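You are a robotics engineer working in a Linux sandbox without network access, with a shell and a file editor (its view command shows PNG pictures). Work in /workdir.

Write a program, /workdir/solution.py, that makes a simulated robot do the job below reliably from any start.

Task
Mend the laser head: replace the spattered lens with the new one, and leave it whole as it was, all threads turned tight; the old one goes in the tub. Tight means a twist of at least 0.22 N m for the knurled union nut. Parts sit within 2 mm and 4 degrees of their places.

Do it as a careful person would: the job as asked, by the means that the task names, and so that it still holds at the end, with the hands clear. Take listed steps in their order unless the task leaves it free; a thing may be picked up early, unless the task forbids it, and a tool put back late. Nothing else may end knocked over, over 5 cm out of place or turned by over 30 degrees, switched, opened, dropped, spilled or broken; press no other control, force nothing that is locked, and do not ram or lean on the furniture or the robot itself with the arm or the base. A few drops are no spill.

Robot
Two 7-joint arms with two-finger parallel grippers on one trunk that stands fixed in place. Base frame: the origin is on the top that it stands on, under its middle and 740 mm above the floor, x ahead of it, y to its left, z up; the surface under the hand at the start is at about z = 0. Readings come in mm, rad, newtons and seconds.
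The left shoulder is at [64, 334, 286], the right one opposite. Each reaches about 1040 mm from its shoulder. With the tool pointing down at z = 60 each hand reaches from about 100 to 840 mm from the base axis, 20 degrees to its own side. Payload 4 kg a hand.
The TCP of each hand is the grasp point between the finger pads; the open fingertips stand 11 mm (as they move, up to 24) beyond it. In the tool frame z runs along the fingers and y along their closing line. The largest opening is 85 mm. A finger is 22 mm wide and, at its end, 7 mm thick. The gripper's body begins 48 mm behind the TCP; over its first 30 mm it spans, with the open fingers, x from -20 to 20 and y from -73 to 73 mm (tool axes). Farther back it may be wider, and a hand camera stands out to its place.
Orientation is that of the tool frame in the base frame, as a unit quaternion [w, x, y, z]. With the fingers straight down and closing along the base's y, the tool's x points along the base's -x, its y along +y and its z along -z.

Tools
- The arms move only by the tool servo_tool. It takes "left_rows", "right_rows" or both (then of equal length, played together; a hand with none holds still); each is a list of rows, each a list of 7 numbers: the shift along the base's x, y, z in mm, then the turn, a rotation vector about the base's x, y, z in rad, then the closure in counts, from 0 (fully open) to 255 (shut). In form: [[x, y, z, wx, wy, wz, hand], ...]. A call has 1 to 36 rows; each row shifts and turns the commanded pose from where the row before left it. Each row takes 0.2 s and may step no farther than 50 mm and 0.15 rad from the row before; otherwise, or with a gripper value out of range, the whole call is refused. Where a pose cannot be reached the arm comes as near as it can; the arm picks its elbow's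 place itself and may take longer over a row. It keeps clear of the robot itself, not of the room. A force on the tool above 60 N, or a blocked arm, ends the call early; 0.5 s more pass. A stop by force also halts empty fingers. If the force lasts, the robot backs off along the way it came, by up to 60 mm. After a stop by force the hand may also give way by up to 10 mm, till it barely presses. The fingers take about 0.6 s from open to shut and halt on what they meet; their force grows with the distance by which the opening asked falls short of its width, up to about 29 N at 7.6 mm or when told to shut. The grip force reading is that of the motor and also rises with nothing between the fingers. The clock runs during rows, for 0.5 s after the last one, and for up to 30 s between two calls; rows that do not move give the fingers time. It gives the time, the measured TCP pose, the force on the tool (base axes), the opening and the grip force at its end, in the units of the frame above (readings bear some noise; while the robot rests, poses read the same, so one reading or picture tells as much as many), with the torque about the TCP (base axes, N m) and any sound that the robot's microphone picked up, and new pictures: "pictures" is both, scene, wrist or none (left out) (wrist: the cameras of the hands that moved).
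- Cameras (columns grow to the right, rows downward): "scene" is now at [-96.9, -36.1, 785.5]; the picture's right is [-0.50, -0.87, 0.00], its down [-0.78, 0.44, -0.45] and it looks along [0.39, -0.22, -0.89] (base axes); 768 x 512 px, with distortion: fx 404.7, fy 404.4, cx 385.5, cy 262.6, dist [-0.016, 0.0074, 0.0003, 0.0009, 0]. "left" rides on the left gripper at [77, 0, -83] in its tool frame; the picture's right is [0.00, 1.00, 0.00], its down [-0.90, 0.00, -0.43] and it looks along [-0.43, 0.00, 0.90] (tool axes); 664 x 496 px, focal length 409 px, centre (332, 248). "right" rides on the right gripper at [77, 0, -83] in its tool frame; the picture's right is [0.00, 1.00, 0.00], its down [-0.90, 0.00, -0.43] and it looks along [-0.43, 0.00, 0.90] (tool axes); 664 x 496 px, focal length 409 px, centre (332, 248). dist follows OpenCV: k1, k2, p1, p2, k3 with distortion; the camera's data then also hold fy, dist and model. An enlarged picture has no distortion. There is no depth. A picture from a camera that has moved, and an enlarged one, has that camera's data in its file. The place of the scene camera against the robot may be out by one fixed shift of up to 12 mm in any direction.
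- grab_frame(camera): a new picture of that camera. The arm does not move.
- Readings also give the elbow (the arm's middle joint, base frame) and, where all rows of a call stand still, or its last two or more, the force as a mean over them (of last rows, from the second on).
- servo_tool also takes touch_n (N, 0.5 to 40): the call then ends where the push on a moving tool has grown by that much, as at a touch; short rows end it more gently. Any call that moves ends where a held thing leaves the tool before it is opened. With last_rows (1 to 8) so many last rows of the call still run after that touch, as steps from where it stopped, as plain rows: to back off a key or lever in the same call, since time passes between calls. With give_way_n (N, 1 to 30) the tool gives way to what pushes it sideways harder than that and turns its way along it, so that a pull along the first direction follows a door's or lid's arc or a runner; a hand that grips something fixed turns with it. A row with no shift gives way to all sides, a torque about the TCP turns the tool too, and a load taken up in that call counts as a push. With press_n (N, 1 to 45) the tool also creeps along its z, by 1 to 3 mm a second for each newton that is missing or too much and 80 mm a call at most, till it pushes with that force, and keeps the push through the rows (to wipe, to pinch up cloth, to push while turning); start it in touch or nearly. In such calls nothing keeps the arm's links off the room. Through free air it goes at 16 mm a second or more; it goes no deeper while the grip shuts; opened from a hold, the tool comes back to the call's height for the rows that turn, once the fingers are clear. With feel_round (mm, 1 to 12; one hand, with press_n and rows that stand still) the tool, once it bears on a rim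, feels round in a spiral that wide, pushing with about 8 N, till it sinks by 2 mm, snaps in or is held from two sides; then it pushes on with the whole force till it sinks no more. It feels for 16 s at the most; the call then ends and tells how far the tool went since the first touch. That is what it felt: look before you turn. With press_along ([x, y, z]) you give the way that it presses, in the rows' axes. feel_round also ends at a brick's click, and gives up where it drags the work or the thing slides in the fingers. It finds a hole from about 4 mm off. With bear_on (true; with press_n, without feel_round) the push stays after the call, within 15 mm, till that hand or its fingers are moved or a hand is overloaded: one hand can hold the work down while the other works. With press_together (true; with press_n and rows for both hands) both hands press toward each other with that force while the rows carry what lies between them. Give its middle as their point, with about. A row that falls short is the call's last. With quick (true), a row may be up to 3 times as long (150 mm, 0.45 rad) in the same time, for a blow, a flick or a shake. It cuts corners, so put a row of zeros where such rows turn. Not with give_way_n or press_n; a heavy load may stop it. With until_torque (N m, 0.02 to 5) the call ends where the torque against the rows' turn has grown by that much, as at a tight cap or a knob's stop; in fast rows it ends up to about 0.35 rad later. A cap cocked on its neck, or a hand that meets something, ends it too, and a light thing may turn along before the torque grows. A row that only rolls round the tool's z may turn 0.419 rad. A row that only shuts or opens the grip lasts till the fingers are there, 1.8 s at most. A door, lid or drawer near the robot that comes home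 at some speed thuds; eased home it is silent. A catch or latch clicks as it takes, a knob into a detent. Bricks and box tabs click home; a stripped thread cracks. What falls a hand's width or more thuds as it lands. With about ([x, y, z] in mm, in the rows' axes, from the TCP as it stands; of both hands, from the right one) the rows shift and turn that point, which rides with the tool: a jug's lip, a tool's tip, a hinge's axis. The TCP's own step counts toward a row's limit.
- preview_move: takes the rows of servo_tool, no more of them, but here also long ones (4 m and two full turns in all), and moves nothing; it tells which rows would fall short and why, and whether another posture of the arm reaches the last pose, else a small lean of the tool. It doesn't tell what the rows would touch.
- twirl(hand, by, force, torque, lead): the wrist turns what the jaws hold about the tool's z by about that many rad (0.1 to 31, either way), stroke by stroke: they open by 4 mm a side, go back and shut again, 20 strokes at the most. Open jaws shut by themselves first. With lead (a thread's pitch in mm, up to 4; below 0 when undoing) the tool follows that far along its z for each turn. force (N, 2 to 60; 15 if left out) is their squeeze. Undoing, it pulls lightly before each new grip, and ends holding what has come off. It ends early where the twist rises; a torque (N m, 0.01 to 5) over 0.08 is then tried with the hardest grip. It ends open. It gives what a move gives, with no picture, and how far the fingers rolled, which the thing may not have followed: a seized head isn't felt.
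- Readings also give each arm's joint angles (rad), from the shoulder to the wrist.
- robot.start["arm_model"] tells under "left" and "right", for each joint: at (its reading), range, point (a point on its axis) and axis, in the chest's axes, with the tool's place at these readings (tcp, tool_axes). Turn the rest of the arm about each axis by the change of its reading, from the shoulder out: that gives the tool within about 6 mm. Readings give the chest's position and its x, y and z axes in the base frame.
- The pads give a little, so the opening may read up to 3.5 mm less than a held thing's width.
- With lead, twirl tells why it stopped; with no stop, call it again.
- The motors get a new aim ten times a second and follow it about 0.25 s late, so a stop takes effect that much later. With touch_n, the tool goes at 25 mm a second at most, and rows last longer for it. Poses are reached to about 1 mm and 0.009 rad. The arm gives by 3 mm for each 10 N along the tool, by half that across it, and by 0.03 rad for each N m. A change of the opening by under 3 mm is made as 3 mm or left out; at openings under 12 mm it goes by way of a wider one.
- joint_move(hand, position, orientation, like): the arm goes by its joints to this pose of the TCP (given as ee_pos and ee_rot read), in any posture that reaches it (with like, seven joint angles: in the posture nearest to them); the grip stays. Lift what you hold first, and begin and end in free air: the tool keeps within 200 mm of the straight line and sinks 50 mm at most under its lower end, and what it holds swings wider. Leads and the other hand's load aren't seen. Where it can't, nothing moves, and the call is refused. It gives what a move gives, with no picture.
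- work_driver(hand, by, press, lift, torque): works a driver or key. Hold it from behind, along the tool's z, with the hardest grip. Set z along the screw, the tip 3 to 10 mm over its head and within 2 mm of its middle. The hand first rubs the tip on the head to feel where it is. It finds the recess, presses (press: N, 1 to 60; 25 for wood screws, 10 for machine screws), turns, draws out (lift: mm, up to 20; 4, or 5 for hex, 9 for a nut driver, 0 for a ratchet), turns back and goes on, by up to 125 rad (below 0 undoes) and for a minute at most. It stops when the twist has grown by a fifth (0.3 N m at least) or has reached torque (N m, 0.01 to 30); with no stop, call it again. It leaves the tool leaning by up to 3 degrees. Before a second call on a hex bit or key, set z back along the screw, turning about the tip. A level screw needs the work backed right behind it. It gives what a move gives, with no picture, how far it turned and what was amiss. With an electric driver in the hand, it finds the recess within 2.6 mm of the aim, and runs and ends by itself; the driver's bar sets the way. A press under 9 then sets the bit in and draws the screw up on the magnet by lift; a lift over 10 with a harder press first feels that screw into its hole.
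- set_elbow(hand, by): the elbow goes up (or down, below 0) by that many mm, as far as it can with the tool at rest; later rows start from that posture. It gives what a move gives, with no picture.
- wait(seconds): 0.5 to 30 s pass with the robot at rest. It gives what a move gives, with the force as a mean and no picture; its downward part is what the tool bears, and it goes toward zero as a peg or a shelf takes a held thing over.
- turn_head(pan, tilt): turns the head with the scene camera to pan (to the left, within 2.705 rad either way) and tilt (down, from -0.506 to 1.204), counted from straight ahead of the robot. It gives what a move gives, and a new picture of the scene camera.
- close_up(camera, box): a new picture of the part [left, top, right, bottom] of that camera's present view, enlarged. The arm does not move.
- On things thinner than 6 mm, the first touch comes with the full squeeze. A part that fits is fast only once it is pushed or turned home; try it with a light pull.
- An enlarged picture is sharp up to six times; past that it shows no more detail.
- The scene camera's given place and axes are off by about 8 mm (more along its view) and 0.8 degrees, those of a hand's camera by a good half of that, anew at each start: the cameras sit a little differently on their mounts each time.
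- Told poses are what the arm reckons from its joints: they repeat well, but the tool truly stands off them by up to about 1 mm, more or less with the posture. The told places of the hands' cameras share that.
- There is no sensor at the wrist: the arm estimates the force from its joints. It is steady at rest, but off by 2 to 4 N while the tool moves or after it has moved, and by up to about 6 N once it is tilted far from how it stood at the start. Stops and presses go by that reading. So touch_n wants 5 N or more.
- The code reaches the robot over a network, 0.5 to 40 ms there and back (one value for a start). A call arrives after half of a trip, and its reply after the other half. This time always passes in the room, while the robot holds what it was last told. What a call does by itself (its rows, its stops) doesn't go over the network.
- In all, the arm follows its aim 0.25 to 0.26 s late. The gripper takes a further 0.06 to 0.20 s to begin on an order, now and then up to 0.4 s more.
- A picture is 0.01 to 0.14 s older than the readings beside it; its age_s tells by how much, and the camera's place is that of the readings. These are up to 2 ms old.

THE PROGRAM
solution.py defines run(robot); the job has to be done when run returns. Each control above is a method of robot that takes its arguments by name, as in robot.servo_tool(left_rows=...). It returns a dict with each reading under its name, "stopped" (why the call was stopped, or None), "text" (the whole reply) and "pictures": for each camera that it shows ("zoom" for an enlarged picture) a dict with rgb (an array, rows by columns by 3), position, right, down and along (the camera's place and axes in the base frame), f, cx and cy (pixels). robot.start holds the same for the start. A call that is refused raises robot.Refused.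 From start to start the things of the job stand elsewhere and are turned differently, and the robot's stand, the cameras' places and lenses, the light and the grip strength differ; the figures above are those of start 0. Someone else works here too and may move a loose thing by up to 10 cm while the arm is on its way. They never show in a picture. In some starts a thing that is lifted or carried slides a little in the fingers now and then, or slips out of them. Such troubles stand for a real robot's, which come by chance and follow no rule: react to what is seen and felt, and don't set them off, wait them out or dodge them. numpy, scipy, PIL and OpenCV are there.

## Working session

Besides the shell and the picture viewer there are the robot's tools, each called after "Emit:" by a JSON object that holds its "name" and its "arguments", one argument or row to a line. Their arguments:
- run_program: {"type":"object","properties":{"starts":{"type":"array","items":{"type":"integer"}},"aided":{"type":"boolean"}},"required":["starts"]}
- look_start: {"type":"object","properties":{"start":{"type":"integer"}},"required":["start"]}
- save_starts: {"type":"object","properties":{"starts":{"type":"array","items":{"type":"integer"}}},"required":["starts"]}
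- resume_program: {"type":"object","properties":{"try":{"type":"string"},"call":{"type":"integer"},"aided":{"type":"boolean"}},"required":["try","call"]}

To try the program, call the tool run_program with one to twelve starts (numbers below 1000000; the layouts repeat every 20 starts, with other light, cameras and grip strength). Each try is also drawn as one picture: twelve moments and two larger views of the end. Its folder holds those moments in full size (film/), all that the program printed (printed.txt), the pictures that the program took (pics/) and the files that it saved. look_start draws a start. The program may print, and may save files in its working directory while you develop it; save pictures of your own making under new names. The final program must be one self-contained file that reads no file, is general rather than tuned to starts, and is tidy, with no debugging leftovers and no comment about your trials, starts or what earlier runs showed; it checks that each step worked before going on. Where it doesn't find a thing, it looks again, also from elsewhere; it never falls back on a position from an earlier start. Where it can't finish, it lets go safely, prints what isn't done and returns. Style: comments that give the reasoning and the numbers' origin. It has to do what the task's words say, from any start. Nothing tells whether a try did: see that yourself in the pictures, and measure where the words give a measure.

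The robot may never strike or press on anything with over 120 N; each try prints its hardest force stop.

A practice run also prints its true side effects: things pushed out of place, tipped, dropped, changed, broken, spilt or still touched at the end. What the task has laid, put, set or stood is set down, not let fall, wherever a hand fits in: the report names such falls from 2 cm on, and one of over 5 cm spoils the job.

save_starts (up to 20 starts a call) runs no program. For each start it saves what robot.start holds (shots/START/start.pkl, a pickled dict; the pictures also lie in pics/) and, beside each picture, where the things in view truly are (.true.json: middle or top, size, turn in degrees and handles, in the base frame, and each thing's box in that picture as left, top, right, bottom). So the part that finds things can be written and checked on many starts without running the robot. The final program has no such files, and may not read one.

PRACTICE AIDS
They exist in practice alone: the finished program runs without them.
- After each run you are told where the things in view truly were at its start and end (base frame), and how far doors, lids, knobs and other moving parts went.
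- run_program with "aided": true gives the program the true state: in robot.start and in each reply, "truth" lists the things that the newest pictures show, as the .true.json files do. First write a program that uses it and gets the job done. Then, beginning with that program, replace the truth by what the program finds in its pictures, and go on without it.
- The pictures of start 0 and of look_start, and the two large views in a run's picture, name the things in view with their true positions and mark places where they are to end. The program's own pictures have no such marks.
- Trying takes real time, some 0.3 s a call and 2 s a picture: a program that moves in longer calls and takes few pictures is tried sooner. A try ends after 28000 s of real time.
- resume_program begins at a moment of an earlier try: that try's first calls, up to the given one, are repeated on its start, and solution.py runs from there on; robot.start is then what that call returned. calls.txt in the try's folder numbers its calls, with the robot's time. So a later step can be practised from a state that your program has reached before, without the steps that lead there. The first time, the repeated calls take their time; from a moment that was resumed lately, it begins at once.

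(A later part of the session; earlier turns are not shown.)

```bash
cd /workdir; cat src/f_job.py
```

```text
# ---------------------------------------------------------------- the job

SURE = 0.5          # a part that is there gets 0.7 or more from Part.judge, and other things under 0.3
HIGH = 300.0        # the fingers clear the leaflet and all else with the TCP at this height
LOOSE = 95.0        # loose parts may have been moved unseen, so the hand crosses above the tallest, of 84 mm
STEEPEST = -0.42    # the tool leans 65 degrees at most; beyond that the wrist comes near the bench
MOST_LEAN = 1.0     # of a grip, a little short of that
STROKES = 6         # of the wrist from end to end, for the nut's four turns
PITCH = 1.5         # of its thread
STROKE_RISE = PITCH * WINDING / np.pi
NUT_FREE = 102.0    # height of the nut's underside when it rests on the neck, off the thread
ROUND_NUT = 66.0    # the opening in which the fingers pass round the nut, 6 mm clear of it
TIGHT = 0.36        # N m: the 0.22 asked for, and the 0.14 by which one reading of the twist may be off

Plan = namedtuple("Plan", "place axes stops")


class Job:
    def __init__(self, robot):
        self.robot = robot
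        # The left arm does the work where it can: the tub stands under the right one's shoulder.
        self.arms = [Arm(robot, "left"), Arm(robot, "right")]
        self.old, self.new = Lens("spattered lens", clean=False), Lens("new lens", clean=True)
        self.nozzle, self.nut = Nozzle("nozzle"), Nut("union nut")
        self.parts = [self.old, self.new, self.nozzle, self.nut]
        self.wanted = [self.new, self.nozzle, self.nut]
        self.stack = [self.old, self.nozzle, self.nut]    # what is on the head, from below
        self.tight = True
        self.laid = False            # whether the old lens was last set down, and did not fall
        self.doubted = [self.new]    # parts that have to be looked for
        self.hints = []              # poses at which a wide look has suggested one of them
        self.shunned = []            # poses of the tool that have come to nothing
        self.bench = None

    # ------------------------------------------------------------ getting to know the bench

    def scene_views(self):
        """The scene camera's view as it stands, then straight ahead and to either side."""
        for pan in (None, 0.0, -0.7, 0.7):
            reply = self.robot.grab_frame(camera="scene") if pan is None else self.robot.turn_head(pan=pan, tilt=1.1)
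            picture = reply["pictures"]["scene"]
            yield View(picture, np.array(picture["position"]), camera_axes(picture), bench_colour(picture))

    def head_shape(self):
        outlines = [raised(part.outline, part.seat) for part in self.stack]
        return Shape(*outlines[1:]) if self.nut in self.stack else Shape(NECK_OUTLINE, *outlines)

    def heads_in(self, view):
        """Where a copper cone stands over a dark nut with bench all round, unlike those drawn on the leaflet."""
        shape, found = self.head_shape(), []
        for pixel in spots(view, "copper", 10, 175):
            foot = at(view.on_level(pixel, 175), 0)
            green = view.sample(view.like("bench"), view.project(foot + 100 * RING)).mean()
            found.append((green * coverage(view, shape, Pose(foot, UP)), foot))
        return [foot for score, foot in sorted(found, key=lambda f: -f[0]) if score > 0.2 and 90 < foot[0] < 600]

    def find_head(self):
        """Find the head in the scene camera's picture, then with the hand's. Gives the wide views from above it."""
        arm = self.arm
        for each in self.arms:
            self.rest(each)
            each.rested = each.joints
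        for scene in self.scene_views():
            for foot in self.heads_in(scene)[:2]:
                try:
                    arm.go(at(foot, HIGH), arm.wound(foot, -WINDING))
                    for head in self.heads_in(arm.look())[:1]:
                        return self.calibrate(head)
                except Setback as why:
                    print(f"Looking on, as {why}.")
                self.rest(arm)
        raise Trouble("the laser head was not found")

    def calibrate(self, head):
        """Look at the head from all round, and find the mount of the camera that makes these views agree.

        Gives the wide views, which also show the bench.
        """
        arm, shape = self.arm, self.head_shape()
        windings = np.linspace(-WINDING, WINDING, 4)
        arm.go(at(head, HIGH), arm.wound(head, -WINDING))
        shots = []
        for height, winding in [(HIGH, w) for w in windings] + [(220.0, w) for w in windings[::-1]]:
            arm.go(at(head, height))
            arm.wind(winding)
            view = arm.look() if height == HIGH else arm.look_at(at(head, shape.height - 45), 60)
            shots.append((view, arm.place, arm.axes))

        def apply(x):
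            """x: the mount's shift and turn, the head's place, and the arm's own small error in each view."""
            camera = arm.camera[0] + x[:3], arm.camera[1] @ turn(x[3:6])
            for k, (view, place, axes) in enumerate(shots):
                view.eye, view.axes = place + axes @ camera[0] + at(x[8 + 2 * k:], 0), axes @ camera[1]
            return camera, Pose(at(head[:2] + x[6:8], 0), UP)

        def errors(x, edges, spread):
            pose = apply(x)[1]
            off = np.concatenate([misfit(view, pose, e) for (view, _, _), e in zip(shots, edges)]) / spread
            return np.r_[0.45 * np.sign(off) * np.sqrt(np.log1p(off ** 2)), x / expected]

        # The task gives about 4 mm and 8 mrad for the mount, and up to 1 mm for the arm.
        expected = np.r_[[4.0] * 3, [0.008] * 3, 30, 30, [0.3] * (2 * len(shots))]
        x = np.zeros(len(expected))
        for reach in (14, 10, 6, 4, 2.5, 1.5, 1, 0.8):
            pose = apply(x)[1]
            edges = [find_edges(view, shape, pose, reach) for view, _, _ in shots]
            x = least_squares(errors, x, x_scale=expected, args=(edges, reach / 5), max_nfev=5).x
        camera, pose = apply(x)
        agree = np.mean([(abs(misfit(view, pose, e)) < 0.5).sum() / max(e.tried, 1)
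                         for (view, _, _), e in zip(shots, edges)])
        dbg("calib", arm.side, x[:3], x[3:6] * 1000, pose.foot, abs(x[8:]).max(), agree)  #D
        if agree < 0.4:
            raise Setback("the views of the head do not agree")
        arm.camera, arm.head = camera, pose.foot
        return [view for view, _, _ in shots[:4]]

    def prepare(self):
        """Map the bench, and calibrate both hands' cameras while the whole head is there to do it on."""
        left, right = self.arms
        views = self.find_head()
        self.bench, right.head = Bench(views, left.head), left.head
        self.bench.tub = next(filter(None, (find_tub(view, left.head) for view in views)), None)
        for part in self.stack:
            self.note(part, Pose(at(left.head, part.seat), UP))
        best = best_sighting(found for view in views for found in self.sightings(view, self.new))
        if best.sure > SURE:
            self.note(self.new, best.pose)
        dbg_truth("first", self.new, best)  #D
        try:
            self.use(right)
            self.calibrate(left.head)
        except Setback as why:
            print(f"The right camera stays as it was given, as {why}.")

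    # ------------------------------------------------------------ keeping track of the parts

    def note(self, part, pose):
        """Record where a part was seen, whether that is on the head, and whether it sits right there."""
        part.pose, offset = pose, norm((pose.foot - self.arm.head)[:2])
        highest = NUT_FREE if part is self.nut and not self.tight else part.seat
        part.seated = offset < 4 and pose.tilt < 0.05 and part.seat - 3 < pose.foot[2] < highest + 2
        on_head = norm((part.middle - self.arm.head)[:2]) < 45 and part.middle[2] > 85
        if on_head and part not in self.stack:
            self.stack.append(part)
        elif not on_head and part in self.stack:
            self.stack.remove(part)
        self.doubted = [p for p in self.doubted if p is not part]

    def in_tub(self):
        old, tub = self.old, self.bench.tub
        return bool(tub) and old is not self.arm.load and old.middle[2] < TUB_RIM and in_box(
            old.middle[:2], *tub, TUB_HALF - 8)

    def screens(self, part):
        """What may hide a part from the camera: the head's neck and the other parts."""
        arm = self.arm
        others = [(p.shape, arm.grip.carried_by(arm.place, arm.axes) if p is arm.load else p.pose)
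                  for p in self.parts if p is not part and p.pose]
        return others + [(Shape(NECK_OUTLINE), Pose(arm.head, UP))]

    def sightings(self, view, part):
        """Where this picture shows the part, nearly whole, on the bench or on the head; the likeliest first."""
        def on_bench(pixel):
            return self.bench.may_bear(view.on_level(pixel, part.patch[1]), 60)

        def on_head(pixel):
            return norm((view.on_level(pixel, part.seat + part.patch[0]) - self.arm.head)[:2]) < 45

        twins = [p.pose for p in self.parts if p is not part and p.colour == part.colour and p not in self.doubted]
        found = [each for level, possible in ((0.0, on_bench), (part.seat, on_head))
                 for each in part.sightings(view, level, possible, self.screens(part))
                 if view.shows(view.project(part.shape.points(each.pose))).mean() > 0.75
                 and not any(part.alike(each.pose, twin, 12) for twin in twins)]
        return sorted(found, key=lambda each: -each.sure - 0.05 * each.pose.axis[2])

    def close_view(self, part):
        return self.arm.look_at(part.middle, max(part.shape.radius + 20, part.shape.height * 0.7))

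    def see(self, part):
        """Measure the part where it should be; if it is not just there, it has to be looked for."""
        best = part.judge(self.close_view(part), part.pose, 6.0, self.screens(part))
        dbg_truth("see", part, best)  #D
        # A fit that is weak, as of the nut in deep shadow, counts only if it bears out what was known.
        if best.sure < 0.3 or not part.alike(best.pose, part.pose, *((10, 0.3) if best.sure > SURE else (3, 0.1))):
            self.doubted.append(part)
            raise Setback(f"the {part.name} is not where it should be")
        self.note(part, best.pose)

    def look_about(self):
        """A wide look before the hand goes down, as someone may have moved a thing into its way."""
        view, moved = self.arm.look(), []
        for part in self.parts:
            if part.pose and part not in self.stack and part is not self.arm.load:
                if coverage(view, part.shape, part.pose, self.screens(part)) < 0.4:
                    best = best_sighting(self.sightings(view, part))
                    if best.sure > 0.6 and 10 < norm(best.pose.foot - part.pose.foot) < 130 and not any(
                            part.alike(best.pose, other, 10) for other in self.hints):
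                        dbg_truth("about", part, best)  #D
                        part.pose = best.pose
                        self.hints.append(best.pose)
                        self.doubted.append(part)
                        moved.append(part.name)
        tub = find_tub(view, self.bench.head)
        if tub and (not self.bench.tub or norm(tub[0] - self.bench.tub[0]) > 25):
            self.bench.tub = tub
            moved.append("tub")
        if moved:
            raise Setback(f"the {' and the '.join(moved)} seemed to have been moved")

    def stand_round(self, place, heights):
        """Bring a camera to each side of this place in turn, at these heights, with whichever arm gets there.

        Where there is no room straight above, as beside the mast, the fingers point at it aslant.
        """
        slants = [-UP[None]] + [unit(slant * RING[::3] - UP) for slant in (0.35, 0.7)]
        for height, winding in product(heights, (0.8, -0.8, -WINDING + 0.1, WINDING - 0.1)):
            room = self.room()
            for ways, arm in product(slants, [self.arm] if self.arm.load else self.arms):
                places, gap = place + ways * (height - place[2]) / ways[:, 2:], arm.gap if arm.load else 85.0
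                choices = [(0.0, above, arm.wound(above, winding, way)) for above, way in zip(places, ways)]
                if self.reach_with(arm, choices, room, gap, 0.0):
                    yield arm
                    break

    def likely_places(self, last, colour, radius):
        """Where to look for a thing: where it was, round the head, where the scene camera hints, and farther out."""
        def places():
            yield from (last, self.bench.head)
            self.rest(self.arm)
            for scene in list(self.scene_views()):
                for pixel in spots(scene, colour, radius, 10)[:3]:
                    yield scene.on_level(pixel, 10)
            for x, y in ((-60, 170), (-60, -170), (120, 280), (120, -280), (40, 420), (40, -420)):
                yield self.bench.head + [x, y, 0]

        tried = []
        for place in places():
            if all(norm((place - other)[:2]) > 50 for other in tried) and self.bench.may_bear(place, 150):
                tried.append(place)
                yield place

    def inspect(self, part):
        """How a part lies shows only from near by, and one view can mislead: two from different sides must agree."""
        views, guesses, best, screens = [], [part.pose], best_sighting([]), self.screens(part)
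        for _ in self.stand_round(part.middle, (max(part.middle[2] + part.depth + 20, LOOSE + 35), HIGH)):
            views.append(self.close_view(part))
            guesses += [found.pose for found in self.sightings(views[-1], part)[:2]]
            for guess in guesses if len(views) > 1 else []:
                (a, eye_a), (b, eye_b) = sorted(((part.judge(view, guess, 5.0, screens), view.eye) for view in views),
                                                key=lambda each: each[0].sure)[-2:]
                if part.alike(a.pose, b.pose, 8, 0.15):
                    middles = [found.pose.point(part.shape.height / 2) for found in (a, b)]
                    foot = b.pose.foot + crossing([eye_a, eye_b], middles) - middles[1]
                    best = best_sighting([best, Sighting(a.sure, Pose(foot, b.pose.axis))])
            if best.sure > 0.65 or len(views) == 4 or (len(views) == 3 and best.sure < 0.3):
                break
        dbg_truth("inspect", part, best)  #D
        return best

    def search(self, part):
        last, inspected = part.middle if part.pose else self.bench.head, []
        for place in self.likely_places(last, part.colour, part.patch[1]):
            for arm in self.stand_round(place, [HIGH]):
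                rough = best_sighting(found for found in self.sightings(arm.look(), part)
                                      if sum(part.alike(found.pose, other, 25) for other in inspected) < 2)
                dbg_truth("rough", part, rough)  #D
< truncated lines 268-560 >
...        elif abs(toward[2]) < 0.95:
                grips = self.grasps(part, lying, [-part.lean, MOST_LEAN])
                then = self.ranked(arm, grips, room, part.width + 12, part.depth)
                ways.append((40 + (then[0][0] if then else 60), lying.axis))
            for cost, axis in ways:
                yield (cost, *self.holding_at(part.shape.resting(spot, axis), axes))

    def set_down(self, spots_wanted):
        """Rest the load on the best of these (cost, place) that the hand can reach."""
        arm, part = self.arm, self.arm.load
        self.check_grip()
        room = self.room()
        choices = [(cost + extra, place, axes) for cost, spot in spots_wanted
                   for extra, place, axes in self.ways_to_rest(spot, room)]
        best = self.best_of(choices, room, part.width + 12, 45.0)
        if not best:
            raise Setback(f"there is no way to set the {part.name} down")
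        pose = arm.grip.carried_by(best.place, best.axes)
        self.travel(best)
        short = self.lower(pose, [12.0])
        dbg("set down", part.name, pose.foot, pose.axis, short)  #D
        # In a leant grip the camera sees the nozzle end on, so that only the touch tells its height well.
        blocked = short > (22 if part is self.nozzle and not arm.holds_squarely else 8)
        if blocked or (pose.tilt > 1 and part is not self.old):    # a part laid on its side twice is laid otherwise
            self.shunned.append(best[:2])
        if blocked:
            raise Setback(f"the {part.name} met something on its way down")
        arm.grip = arm.grip.carried_by(arm.place, arm.axes).lifted(-short).seen_from(arm.place, arm.axes)
        self.release()

    def park(self):
        """On a bare place near the head, with room round it for the hand and for a neighbour that gets moved."""
        bare, free = distance_to(~self.bench.bare), distance_to(self.room().heights > 0)
        from_head = np.linalg.norm(GRID - self.bench.head[:2], axis=-1)
        from_shoulder = np.linalg.norm(GRID - self.arms[0].shoulder[:2], axis=-1)
        cost = 0.03 * from_head - 0.15 * np.minimum(free, 90) - 0.1 * np.minimum(bare, 60)
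        # Round parts roll, so they are kept from the mast, the bench's edges and the gap behind the leaflet.
        cost += 0.07 * np.maximum(abs(GRID - [320, 0]) - [60, 300], 0).sum(axis=-1)
        cost[(bare < 32) | (free < 45) | (GRID[..., 0] < 110) | (FROM_ARM < 250) | (from_shoulder > 680)] = np.inf
        found = []
        while len(found) < 10 and np.isfinite(cost.min()):
            best = np.unravel_index(cost.argmin(), cost.shape)
            found.append((cost[best], at(GRID[best], 0)))
            cost[np.linalg.norm(GRID - GRID[best], axis=-1) < 60] = np.inf
        self.set_down(found)

    def put_in_tub(self):
        self.locate_tub()
        self.set_down([(0.0, at(self.bench.tub[0], TUB_FLOOR))])

    def look_at_head(self):
        """Tells whether the head bears what it should, and finds its axis afresh with the arm as it stands now."""
        arm, shape = self.arm, self.head_shape()
        view = arm.look_at(at(arm.head, (shape.height + 99) / 2), 35 + (shape.height - 99) / 3)
        pose, agree = fit(view, shape, Pose(arm.head, UP), STANDING, 2.5)
        dbg("head", pose.foot, agree)  #D
        if agree > SURE:
            arm.head = pose.foot
        return agree > SURE

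    def put_on_head(self):
        arm, part = self.arm, self.arm.load
        self.check_grip()
        if not arm.holds_squarely:
            return self.park()    # to take it again, squarely
        pose = Pose(at(arm.head, NUT_FREE if part is self.nut else part.seat), UP)
        # It starts clear over what is on the head, with a last look just before it has to fit in.
        looks = [100.0, 72.0] if part is self.nut else [25.0, 10.0]
        axes = arm.wound(pose.foot, WINDING - 0.4 if part is self.nut else 0.0)
        self.go_to(*self.holding_at(pose.lifted(looks[0]), axes))
        # The neck leaves the lens 0.5 mm all round, and the arm may be off by 1 mm: if it stays high, try beside.
        for beside in [np.zeros(3), *0.8 * RING[::6]]:
            short = self.lower(Pose(pose.foot + beside, UP), looks)
            dbg("on head", part.name, short, arm.force)  #D
            if short < 2:
                break
            arm.go(arm.aim[0] + 8 * UP)
            looks = [short + 8]
        self.release()
        if part.seated and part is not self.nut:
            self.look_at_head()

    # ------------------------------------------------------------ the union nut

    def close_on_nut(self):
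        self.arm.open_to(self.nut.width - 10)    # the full squeeze comes at 7.6 mm short
        dbg("close", self.arm.place, self.arm.gap, self.arm.force, self.arm.torque)  #D
        if abs(self.arm.gap - self.nut.width) > 4.5:
            self.doubted.append(self.nut)
            raise Setback("the fingers did not close on the union nut")

    def reach_round_nut(self, by):
        """Get the open fingers deep round the nut, with room to swivel them so far about it.

        A hard twist needs the whole of the pads on the nut, so the hand leans to pass beside the nozzle's tip.
        """
        self.use(self.arms[0])
        arm, nut, room = self.arm, self.nut, self.room(self.nut)
        arm.open_to(ROUND_NUT)
        grips = self.grasps(nut, Pose(at(arm.head, nut.pose.foot[2]), UP), [-0.6, 0.6])
        choices = [(cost, *grip) for cost, *grip in grips
                   if self.ranked(arm, [(cost, *swivelled(*grip, arm.head, by))], room, ROUND_NUT, nut.depth)]
        best = self.best_of(choices, room, ROUND_NUT, nut.depth)
        if not best:
            raise Setback("the hand does not get round the union nut")
        self.travel(best)
        self.reach_in(nut, best.place, best.axes)

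    def leave_nut(self):
        self.arm.open_to(ROUND_NUT)
        self.arm.advance(-self.nut.depth, step=15.0)

    def loosen(self):
        """The twist rises over the last 0.3 rad of the thread, so this frees it with plenty to spare."""
        self.reach_round_nut(0.8)
        self.close_on_nut()
        self.tight = self.nut.seated = False
        self.arm.swivel(0.8)
        self.leave_nut()

    def tighten(self):
        """Turn on in small steps until the nut has twice held against the twist.

        The torque reading drifts by 0.3 N m as the joints move, so the twist is taken as its drop on letting go.
        """
        self.reach_round_nut(-1.0)
        arm, twists = self.arm, []
        while len(twists) < 14 and not self.tight:
            self.close_on_nut()
            arm.swivel(-0.07)
            holding = arm.twist
            arm.open_to(self.nut.width + 6)
            twists.append(holding - arm.twist)
            self.tight = sum(twist > TIGHT for twist in twists) >= 2
        dbg("twists", np.array(twists), arm.force)  #D
        self.leave_nut()

    def feel_tip(self, winding):
        """Only a square grip gives long strokes. Touch the nozzle's tip with the palm, to grip as deep as it allows."""
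        self.use(self.arms[0])
        arm = self.arm
        arm.open_to(ROUND_NUT)
        self.go_to(at(arm.head, 225), arm.wound(arm.head, winding))
        arm.go(at(arm.head, 152), step=5.0, touch_n=7)
        arm.go(at(arm.head, 140), step=1.5, touch_n=6)
        dbg("tip", arm.place, arm.force)  #D
        if arm.place[2] > 148:    # the tip is 192 mm up and the palm 48 mm behind the TCP
            self.doubted.append(self.nut)
            raise Setback("the hand met something over the head")
        return arm.place[2] + 0.5

    def regrip(self, winding, height):
        """Let go of the nut, wind the wrist, and take it again."""
        arm = self.arm
        arm.open_to(ROUND_NUT)
        arm.go(at(arm.head, height + 1))
        arm.wind(winding)
        arm.go(at(arm.head, height))
        self.close_on_nut()

    def nut_is_free(self):
        """Pull 4 mm: on its thread the nut holds the hand back with some 10 N, and off it, it comes along."""
        arm = self.arm
        start = arm.place[2]
        arm.advance(-4.0, step=2.0)
        dbg("pull", arm.place[2] - start, arm.force, arm.gap)  #D
        free = arm.place[2] - start > 2.8 and arm.force[2] > -4
        arm.advance(4.0, step=2.0)
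        return free

    def unscrew(self):
        first_pull = STROKES if self.tight else 0
        self.loosen()
        arm, lowest = self.arm, self.feel_tip(-WINDING)
        for count in range(2 * STROKES):
            self.regrip(-WINDING, lowest)
            if count >= first_pull and self.nut_is_free():
                self.nut.pose = Pose(at(arm.head, NUT_FREE), UP)
                self.take(self.nut)
                arm.go(arm.aim[0] + 25 * UP, step=5.0)
                self.check_grip()
                arm.go(arm.aim[0] + 85 * UP, step=10.0)
                return
            arm.roll(2 * WINDING, rise=STROKE_RISE)
        raise Setback("the union nut does not come off")

    def screw_down(self):
        """Turn the nut down until the twist rises; the reading errs in motion, so that counts only near the seat."""
        lowest, arm = self.feel_tip(WINDING), self.arm
        to_go = 2 * np.pi * (self.nut.pose.foot[2] - self.nut.seat) / PITCH    # good to 5 rad
        for _ in range(2 * STROKES):
            self.regrip(WINDING, lowest + STROKE_RISE)
            stopped = arm.roll(-2 * WINDING, rise=-STROKE_RISE, until_torque=0.3)
            to_go -= WINDING - arm.winding(arm.place, arm.axes)
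            dbg("stroke", stopped, to_go, arm.torque, arm.force)  #D
            if to_go < (5 if stopped else -5):
                break
        arm.open_to(ROUND_NUT)
        arm.go(at(arm.head, 220))

    def screw_tight(self):
        for _ in range(4):
            self.screw_down()
            self.see(self.nut)
            self.tighten()
            self.see(self.nut)
            if self.tight:
                return    # if it was seen to be still high, it is cocked, and will be taken off again
        self.nut.seated = False
        raise Setback("the union nut does not get tight")

    # ------------------------------------------------------------ what to do next

    def in_order(self):
        """Whether all that is on the head belongs there and sits right."""
        return self.stack == self.wanted[:len(self.stack)] and all(part.seated for part in self.stack)

    def step(self):
        """Do the next thing that the state of the work calls for. Tells whether the job is done."""
        load, due = self.arm.load, self.wanted[len(self.stack):][:1]
        doubted = [part for part in self.doubted if part not in self.stack[:-1]]
        dbg("STEP load", load and load.name, [p.name + "?" * (not p.seated) for p in self.stack], [p.name for p in doubted])  #D
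        if load is self.old:
            self.put_in_tub()
        elif load:
            (self.put_on_head if self.in_order() and load in due else self.park)()
        elif doubted:
            self.search(doubted[0])
        elif not self.in_order():
            top = self.stack[-1]
            threaded = top is self.nut and norm((top.pose.foot - self.arm.head)[:2]) < 4 and top.pose.foot[2] < 108
            self.unscrew() if threaded else self.pick(top)
        elif not self.in_tub():
            self.pick(self.old)
        elif due:
            self.pick(*due)
        elif not self.tight:
            self.screw_tight()
        elif not self.laid:
            self.pick(self.old)    # it fell into the tub, and is to be set down there
        else:
            self.locate_tub()
            try:
                self.see(self.old)
            except Setback:
                self.search(self.old)
            return self.in_tub()
        return False

    def back_off(self, afresh):
        """After a setback: out of touch with whatever the hand has met, and after several, into a fresh posture."""
        arm = self.arm
        arm.raise_elbow()
        if arm.load:
            arm.go(arm.aim[0] + 15 * UP, step=5.0, touch_n=15)
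        elif arm.aim[0][2] < 200:
            arm.open_to(min(arm.gap + 12, 85))
            arm.advance(-40, step=5.0, touch_n=15)
        if afresh:
            self.rest(arm)

    def work(self):
        self.prepare()
        setbacks = in_a_row = 0
        # With nothing amiss the job takes 15 steps, and a fall adds up to six.
        for _ in range(100):
            try:
                if self.step():
                    return
                in_a_row = 0
                continue
            except Slip as slip:
                over_head = norm((slip.part.middle - self.bench.head)[:2]) < 80    # then it may have struck it
                self.doubted += [slip.part] + self.stack[-1:] * over_head
                print(f"Looking for it, as {slip}.")
                dbg("SLIP", slip, slip.part.pose.foot)  #D
            except (Setback, self.robot.Refused) as why:
                print(f"Once more, as {why}.")
                dbg("SETBACK", why)  #D
            setbacks, in_a_row = setbacks + 1, in_a_row + 1
            if setbacks > 30:
                break
            try:
                self.back_off(afresh=in_a_row % 4 == 0)
            except Slip as slip:
                self.doubted.append(slip.part)
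            except (Setback, self.robot.Refused):
                pass
        raise Trouble("too much went wrong")

    def let_go(self):
        """Park what the hand still holds; failing that, lower it until it rests on something, and leave it there."""
        arm = self.arm
        with suppress(Setback, self.robot.Refused):
            self.park()
        if arm.load:
            with suppress(Setback, self.robot.Refused):
                arm.go(at(arm.aim[0], 15.0), step=5.0, touch_n=6)
            arm.load = None
            arm.open_to(85)

    def wind_up(self):
        """Empty the hands and take them clear, and tell what is left undone."""
        try:
            if self.arm.load:
                self.let_go()
            self.rest(self.arm)
        except (Setback, self.robot.Refused) as why:
            print(f"While clearing up, {why}.")
        undone = [f"the {part.name} is not in its place on the head" for part in self.wanted
                  if part not in self.stack or not part.seated]
        undone += ["the union nut is not tight"] * (not self.tight)
        undone += ["the spattered lens is not set down in the tub"] * (not (self.laid and self.in_tub()))
        print("Not done: " + "; ".join(undone) + "." if undone else "The laser head is mended.")
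        dbg("DONE", undone)  #D


def run(robot):
    robot = dbg_robot(robot)  #D
    job = Job(robot)
    dbg_job(job)  #D
    try:
        job.work()
    except Exception as why:    # whatever it is, the hands must not be left holding or touching anything
        print(f"Stopping, as {why}.")
        dbg("TROUBLE", why, traceback.format_exc())  #D
    job.wind_up()
```

```bash
cd /workdir; sed -n 255,565p src/f_job.py
```

```text
                    best = best_sighting([best, Sighting(a.sure, Pose(foot, b.pose.axis))])
            if best.sure > 0.65 or len(views) == 4 or (len(views) == 3 and best.sure < 0.3):
                break
        dbg_truth("inspect", part, best)  #D
        return best

    def search(self, part):
        last, inspected = part.middle if part.pose else self.bench.head, []
        for place in self.likely_places(last, part.colour, part.patch[1]):
            for arm in self.stand_round(place, [HIGH]):
                rough = best_sighting(found for found in self.sightings(arm.look(), part)
                                      if sum(part.alike(found.pose, other, 25) for other in inspected) < 2)
                dbg_truth("rough", part, rough)  #D
                if rough.sure > 0.35:
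                    part.pose = rough.pose
                    inspected.append(rough.pose)
                    best = self.inspect(part)
                    if best.sure > SURE:
                        return self.note(part, best.pose)
        raise Trouble(f"the {part.name} was not found")

    def locate_tub(self):
        last = at(self.bench.tub[0], 0) if self.bench.tub else self.bench.head
        for place in self.likely_places(last, "red", 50):
            for arm in self.stand_round(place, (170.0, HIGH)):
                tub = find_tub(arm.look(), place)
                dbg("tub", tub)  #D
                if tub:
                    self.bench.tub = tub
                    return
        raise Trouble("the tub was not found")

    # ------------------------------------------------------------ getting about

    def room(self, without=None):
        return Room(self.bench.heights([p for p in self.parts if p.pose and p not in (without, self.arm.load)]))

    def route(self, arm, goal, room):
        """Stops up, across and down to the goal's poses, as low as keeps 20 mm from everything; or None."""
        arm.raise_elbow()
        points = hand_points(arm.gap)
        if arm.load:
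            points = np.vstack([points, arm.load.shape.points(arm.grip)])
        (start, start_axes), (end, end_axes) = arm.aim, goal[0]
        lowest = LOOSE - min((points @ axes.T)[:, 2].min() for axes in (start_axes, end_axes))
        heights = [0.0] * (norm(end - start) < 30) + [*np.arange(lowest, HIGH, 25), HIGH]
        over_head = [(at(self.bench.head, HIGH), arm.wound(self.bench.head, 0.0))]
        ways = [(z, [], z) for z in heights] + [(a, over_head, b) for a in (lowest, HIGH) for b in (lowest, HIGH)]
        tries = []
        for first, detour, last in ways:
            stops = [(at(start, max(start[2], first)), start_axes), *detour, (at(end, max(end[2], last)), end_axes)]
            crossing = arm.path(stops, 15.0)[len(arm.path(stops[:1], 15.0)) - 1:]
            if tries.count(bool(detour)) < 2 and all(arm.reaches(*stop) for stop in stops[1:]) and (
                    first == last == HIGH or all(room.clearance(p + points @ a.T) >= 20 for p, a in crossing)):
                if arm.can_follow(stops + goal):
                    return stops + goal[:1]
                tries.append(bool(detour))
        return None

    def travel(self, plan):
        arm, stops, step = self.arm, plan.stops, 30.0 if self.arm.load else 45.0
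        if plan.place[2] < LOOSE < stops[-2][0][2]:
            arm.follow(arm.path(stops[:-1], step))
            self.look_about()
            stops = stops[-1:]
        arm.follow(arm.path(stops, step))

    def go_to(self, place, axes):
        stops = self.route(self.arm, [(place, axes)], self.room())
        if not stops:
            raise Setback(f"the {self.arm.side} arm finds no way there")
        self.travel(Plan(place, axes, stops))

    def rest(self, arm):
        """Up, and out to its own side, where it is clear of the other arm and of the scene camera's view."""
        place = np.array([280.0, arm.sign * 660.0, 430.0])
        goal = place, arm.wound(place, 0.0)
        if norm(arm.aim[0] - place) > 10:
            stops = self.bench and self.route(arm, [goal], self.room())
            try:
                arm.follow(arm.path(stops or [(at(arm.aim[0], max(arm.aim[0][2], HIGH)), arm.aim[1]), goal]))
            except Setback as why:
                if isinstance(why, Slip) or arm.place[2] < 200:
                    raise
                arm.go_by_joints(*goal)

    def use(self, arm):
        if arm is not self.arm:
            self.rest(self.arm)
            self.arm = arm

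    def ranked(self, arm, choices, room, gap, back):
        """Those of these (cost, place, axes) that are in reach and clear up to back mm behind, the best first."""
        points, found = hand_points(gap), []
        for cost, place, axes in choices:
            winding, behind = abs(arm.winding(place, axes)), place - back * axes[:, 2]
            way_in = place, behind, at(behind, max(behind[2], LOOSE + 25))
            if axes[2, 2] < STEEPEST and winding <= WINDING and all(arm.reaches(stop, axes) for stop in way_in):
                clear = min(room.clearance(place - b * axes[:, 2] + points @ axes.T) for b in (0, back / 2, back))
                clear = clear and min(clear, room.clearance(arm.elbow_points(behind, axes)))
                failed = sum(norm(place - p) < 15 and norm(turn_of(axes @ a.T)) < 0.5 for p, a in self.shunned)
                if clear:
                    found.append((cost + winding + 40 / clear + 25 * failed, place, axes))
        return sorted(found, key=lambda choice: choice[0])

    def best_of(self, choices, room, gap, back):
        """The best choice that the working arm truly gets to, with the way to back mm behind it."""
        ranked, whole_room, refused = self.ranked(self.arm, choices, room, gap, back), self.room(), []
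        for _, place, axes in ranked:
            if len(refused) < 8 and all(norm(place - p) > 30 or norm(turn_of(axes @ a.T)) > 0.3 for p, a in refused):
                stops = self.route(self.arm, [(place - back * axes[:, 2], axes), (place, axes)], whole_room)
                if stops:
                    dbg("best", self.arm.side, _, place, self.arm.winding(place, axes), axes[:, 2], len(ranked))  #D
                    return Plan(place, axes, stops)
                refused.append((place, axes))
        return None

    def reach_with(self, arm, choices, room, gap, back):
        """Bring this hand to back mm behind the best of these choices, and give that one; or None."""
        if not self.ranked(arm, choices, room, gap, back):
            return None
        self.use(arm)
        if not arm.load:
            arm.open_to(gap)
        best = self.best_of(choices, room, gap, back)
        if best:
            self.travel(best)
        return best

    def reach_for(self, *where):
        """The same with whichever hand gets there."""
        return next(filter(None, (self.reach_with(arm, *where) for arm in self.arms)), None)

    # ------------------------------------------------------------ picking up

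    def grasps(self, part, pose, leans):
        """Grips with the fingers closing across the part's axis, and leant from it so far; above 0, camera upward."""
        for heading, lean in product(np.arctan2(pose.axis[1], pose.axis[0]) + AROUND, leans):
            axes = pose.axes @ tool_axes(heading) @ turn([0, lean, 0])
            yield 15 * angle_between(axes[:, 2], -UP), part.grasp(pose, axes), axes

    def approach(self, part, gap):
        """Bring a hand to just behind a grip on the part, and give that grip.

        Best is a square grip. A leant one can still stand the part up; any other can lay it down anew,
        on its side and turned so that the next grip is such a one.
        """
        room, side = self.room(part), np.pi / 2 + part.sag
        kinds = [[0.0], [*np.arange(-part.lean, -0.1, 0.2), *np.arange(MOST_LEAN, 0.1, -0.2)],
                 [end * side + lean for end in (-1, 1) for lean in (-0.6, -0.3, 0.0, 0.3, MOST_LEAN)]]
        for leans in [sum(kinds, [np.pi])] if part is self.old else kinds:    # any way up will do in the tub
            plan = self.reach_for(list(self.grasps(part, part.pose, leans)), room, gap, part.depth)
            if plan:
                return plan
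        self.doubted.append(part)
        if part not in self.stack:
            self.drag(part)
        raise Setback(f"no grip had room at the {part.name}")

    def holds(self, part, points, way):
        """Holds on a part that the fingers cannot get round: (pinched, opening, [(cost, fingertips, axes)])."""
        axis, height = part.pose.axis, part.shape.height
        tools = [(10 * abs(lean) + 30 * slant, tool_axes(heading, unit(-UP - slant * unit(way))) @ turn([0, lean, 0]))
                 for heading, lean, slant in product(AROUND, (0.0, -0.4, 0.4), (0.0, 0.4, 0.9))]
        if isinstance(part, Lens) and abs(axis[2]) > 0.8:
            # By its wall: one finger in the middle of the ring, short of the glass, and one 3.5 mm outside it.
            yield True, 18.0, [(cost, part.middle + 12.5 * axes[:, 1] + 4.5 * UP, axes) for cost, axes in tools]
        elif part is not self.nozzle:
            # By its two ends, with the tips a little short of its axis.
            yield True, height + 14, [(cost, part.middle - 4 * axes[:, 2], axes)
                                      for cost, axes in tools if abs(np.dot(axes[:, 1], axis)) > 0.96]
        # Pressed from above, best with the two tips astride it, so that it cannot roll.
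        tops = [at(spot, points[np.linalg.norm((points - spot)[:, :2], axis=1) < 14, 2].max())
                for spot in (part.pose.point(share * height) for share in (0.5, 0.3, 0.7))]
        yield False, 14.0, [(cost + rank + 30 * abs(np.dot(axes[:, 1], axis)), top, axes)
                            for rank, top in enumerate(tops) for cost, axes in tools]

    def drag(self, part):
        """Draw a part that lies too near something toward the open."""
        room, points, back = self.room(part), part.shape.points(part.pose, 3.0), part.shape.radius + 5
        blocked = room.heights > max(points[:, 2].min(), 0) + 3
        free = distance_to(blocked) - distance_to(~blocked)
        way = max(np.vstack([length * RING for length in (25, 40, 55)]),
                  key=lambda way: sum(free[cells(points + t * way)].min() for t in (0.3, 0.6, 1.0)))
        for pinched, gap, holds in self.holds(part, points, way):
            hand, reach = hand_points(gap), fingertip(gap)
            choices = [(cost + 60 * (not room.clearance(tips + way + (hand - reach * UP) @ axes.T)),
                        tips - reach * axes[:, 2], axes) for cost, tips, axes in holds]
            plan = self.reach_for(choices, room, gap, back)
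            if plan:
                self.shunned.append(plan[:2])
                arm = self.arm
                touched = arm.advance(back if pinched else back + 10, step=2.0, touch_n=6)
                dbg("drag", part.name, pinched, way, arm.place, arm.force, touched)  #D
                with suppress(Setback):    # it may get away from the fingers
                    if pinched:
                        arm.open_to(0)
                        arm.go(arm.aim[0] + way + 2 * UP, step=4.0, touch_n=10)
                    elif touched:
                        arm.go(arm.aim[0] + way, step=4.0, press_n=6, press_along=[0, 0, -1])
                dbg("dragged", arm.place, arm.force, arm.gap)  #D
                arm.open_to(gap)
                arm.go(arm.aim[0] + 30 * UP)
                return

    def pick(self, part):
        gap = max(part.width + 12, 2 * part.shape.radius + 8)
        expected = part.pose
        plan = self.approach(part, gap)
        self.shunned.append(plan[:2])    # until it has worked
        self.see(part)
        if norm(part.pose.foot - expected.foot) > 6 or angle_between(part.pose.axis, expected.axis) > 0.12:
            raise Setback(f"the {part.name} lies otherwise than it seemed")
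        arm, axes = self.arm, plan.axes
        if max(part.pose.tilt, expected.tilt) > 0.05:
            axes = turn(swing(expected.axis, part.pose.axis)) @ axes
        # The fingers reach farther as they close, and must not come down on what the part rests on.
        place = part.grasp(part.pose, axes)
        fingers = place + np.vstack(finger_hulls(gap)[:2] + finger_hulls(part.width)[:2]) @ axes.T
        spare = (fingers[:, 2] - self.room(part).heights[cells(fingers)]).min()
        dbg("spare", spare)  #D
        self.reach_in(part, place + np.clip(2.5 - spare, 0, 3) * UP, axes)
        self.take(part)
        if arm.holds_squarely:    # other grips are not to be repeated, lest they go in a circle
            self.shunned.pop()
        under_ledge = norm(arm.place[:2]) < 130    # of the mast; there the only way out is the way in
        arm.go(arm.aim[0] + (-part.depth * axes[:, 2] if under_ledge else 20 * UP), step=6.0)

    def reach_in(self, part, place, axes):
        """Line up with a grip and go in along the fingers, gently."""
        arm = self.arm
        arm.go(place - np.dot(place - arm.aim[0], axes[:, 2]) * axes[:, 2], axes)
        if arm.go(place, step=5.0, touch_n=7):
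            if norm(arm.place - place) > 3:
                raise Setback(f"the fingers met something on their way to the {part.name}")
            arm.advance(-2.0)

    def take(self, part):
        arm = self.arm
        arm.open_to(0)
        if abs(arm.gap - part.width) > 3.5:
            self.doubted.append(part)
            raise Setback(f"the fingers did not close on the {part.name}")
        arm.load, arm.grip = part, part.pose.seen_from(arm.place, arm.axes)
        self.laid &= part is not self.old
        if part in self.stack:
            self.stack.remove(part)

    def check_grip(self):
        """Measure how the load sits in the fingers, for it may slide or swing there at any time."""
        arm, part = self.arm, self.arm.load
        guess = arm.grip.carried_by(arm.place, arm.axes)
        view = arm.look_at(guess.point(part.shape.height / 2), max(part.shape.radius + 14, part.shape.height * 0.75))
        best = part.judge(view, guess, 6.0, self.screens(part))
        if best.sure < 0.6:
            pads = arm.place + (fingertip(arm.gap) - 5) * arm.axes[:, 2]
            swung = [guess.seen_from(pads, np.eye(3)).carried_by(pads + 5 * arm.axes[:, 2], turn(a * arm.axes[:, 1]))
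                     for a in (-0.6, -0.3, 0.0, 0.3, 0.6)]
            best = best_sighting([best] + [part.judge(view, pose, 10.0, self.screens(part)) for pose in swung])
        dbg_truth("grip", part, best)  #D
        if best.sure > 0.35:
            arm.grip = best.pose.seen_from(arm.place, arm.axes)
        dbg("   in hand", arm.grip.foot, np.degrees(arm.grip.axis[:2]))  #D

    # ------------------------------------------------------------ putting down

    def holding_at(self, pose, axes):
        """The tool's place, and its axes near these, that bring the load to this pose."""
        grip = self.arm.grip
        axes = turn(swing(axes @ grip.axis, pose.axis)) @ axes
        return pose.foot - axes @ grip.foot, axes

    def lower(self, pose, looks):
        """Bring the load down to this pose, looking at it at these heights. Tells how high it met something."""
        arm = self.arm
        for height in looks:
            if arm.go(*self.holding_at(pose.lifted(height), arm.aim[1]), step=5.0, touch_n=7):
                break
            self.check_grip()
        else:
            arm.go(*self.holding_at(pose.lifted(height), arm.aim[1]))
            arm.go(arm.aim[0] - (height + 12) * UP, step=2.0, touch_n=6)
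        return arm.grip.carried_by(arm.place, arm.axes).foot[2] - pose.foot[2]

    def release(self):
        arm, part = self.arm, self.arm.load
        arm.load = None
        self.laid |= part is self.old
        self.note(part, arm.grip.carried_by(arm.place, arm.axes))
        self.doubted.append(part)    # until it has been seen there
        arm.open_to(part.width + 12)
        arm.advance(-part.depth, step=15.0)
        self.see(part)

    def ways_to_rest(self, spot, room):
        """(cost, place, axes) for the load at this spot: upright if the grip allows, else ready to be stood up."""
        arm, part = self.arm, self.arm.load
        for heading in AROUND[::2]:
            axes = tool_axes(heading)
            toward = axes @ arm.grip.axis
            lying = part.shape.resting(spot, part.lying(np.arctan2(toward[1], toward[0])))
            ways = [(0.0, UP), (200.0, -UP)]
            if part is self.old:
                # It may lie any way in the tub, and a leant hand reaches farther.
                ways += [(0.0, -UP), (10.0, lying.axis), (15.0, unit(UP + 0.4 * unit(arm.shoulder - spot)))]
            elif abs(toward[2]) < 0.95:
                grips = self.grasps(part, lying, [-part.lean, MOST_LEAN])
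                then = self.ranked(arm, grips, room, part.width + 12, part.depth)
                ways.append((40 + (then[0][0] if then else 60), lying.axis))
            for cost, axis in ways:
                yield (cost, *self.holding_at(part.shape.resting(spot, axis), axes))
```

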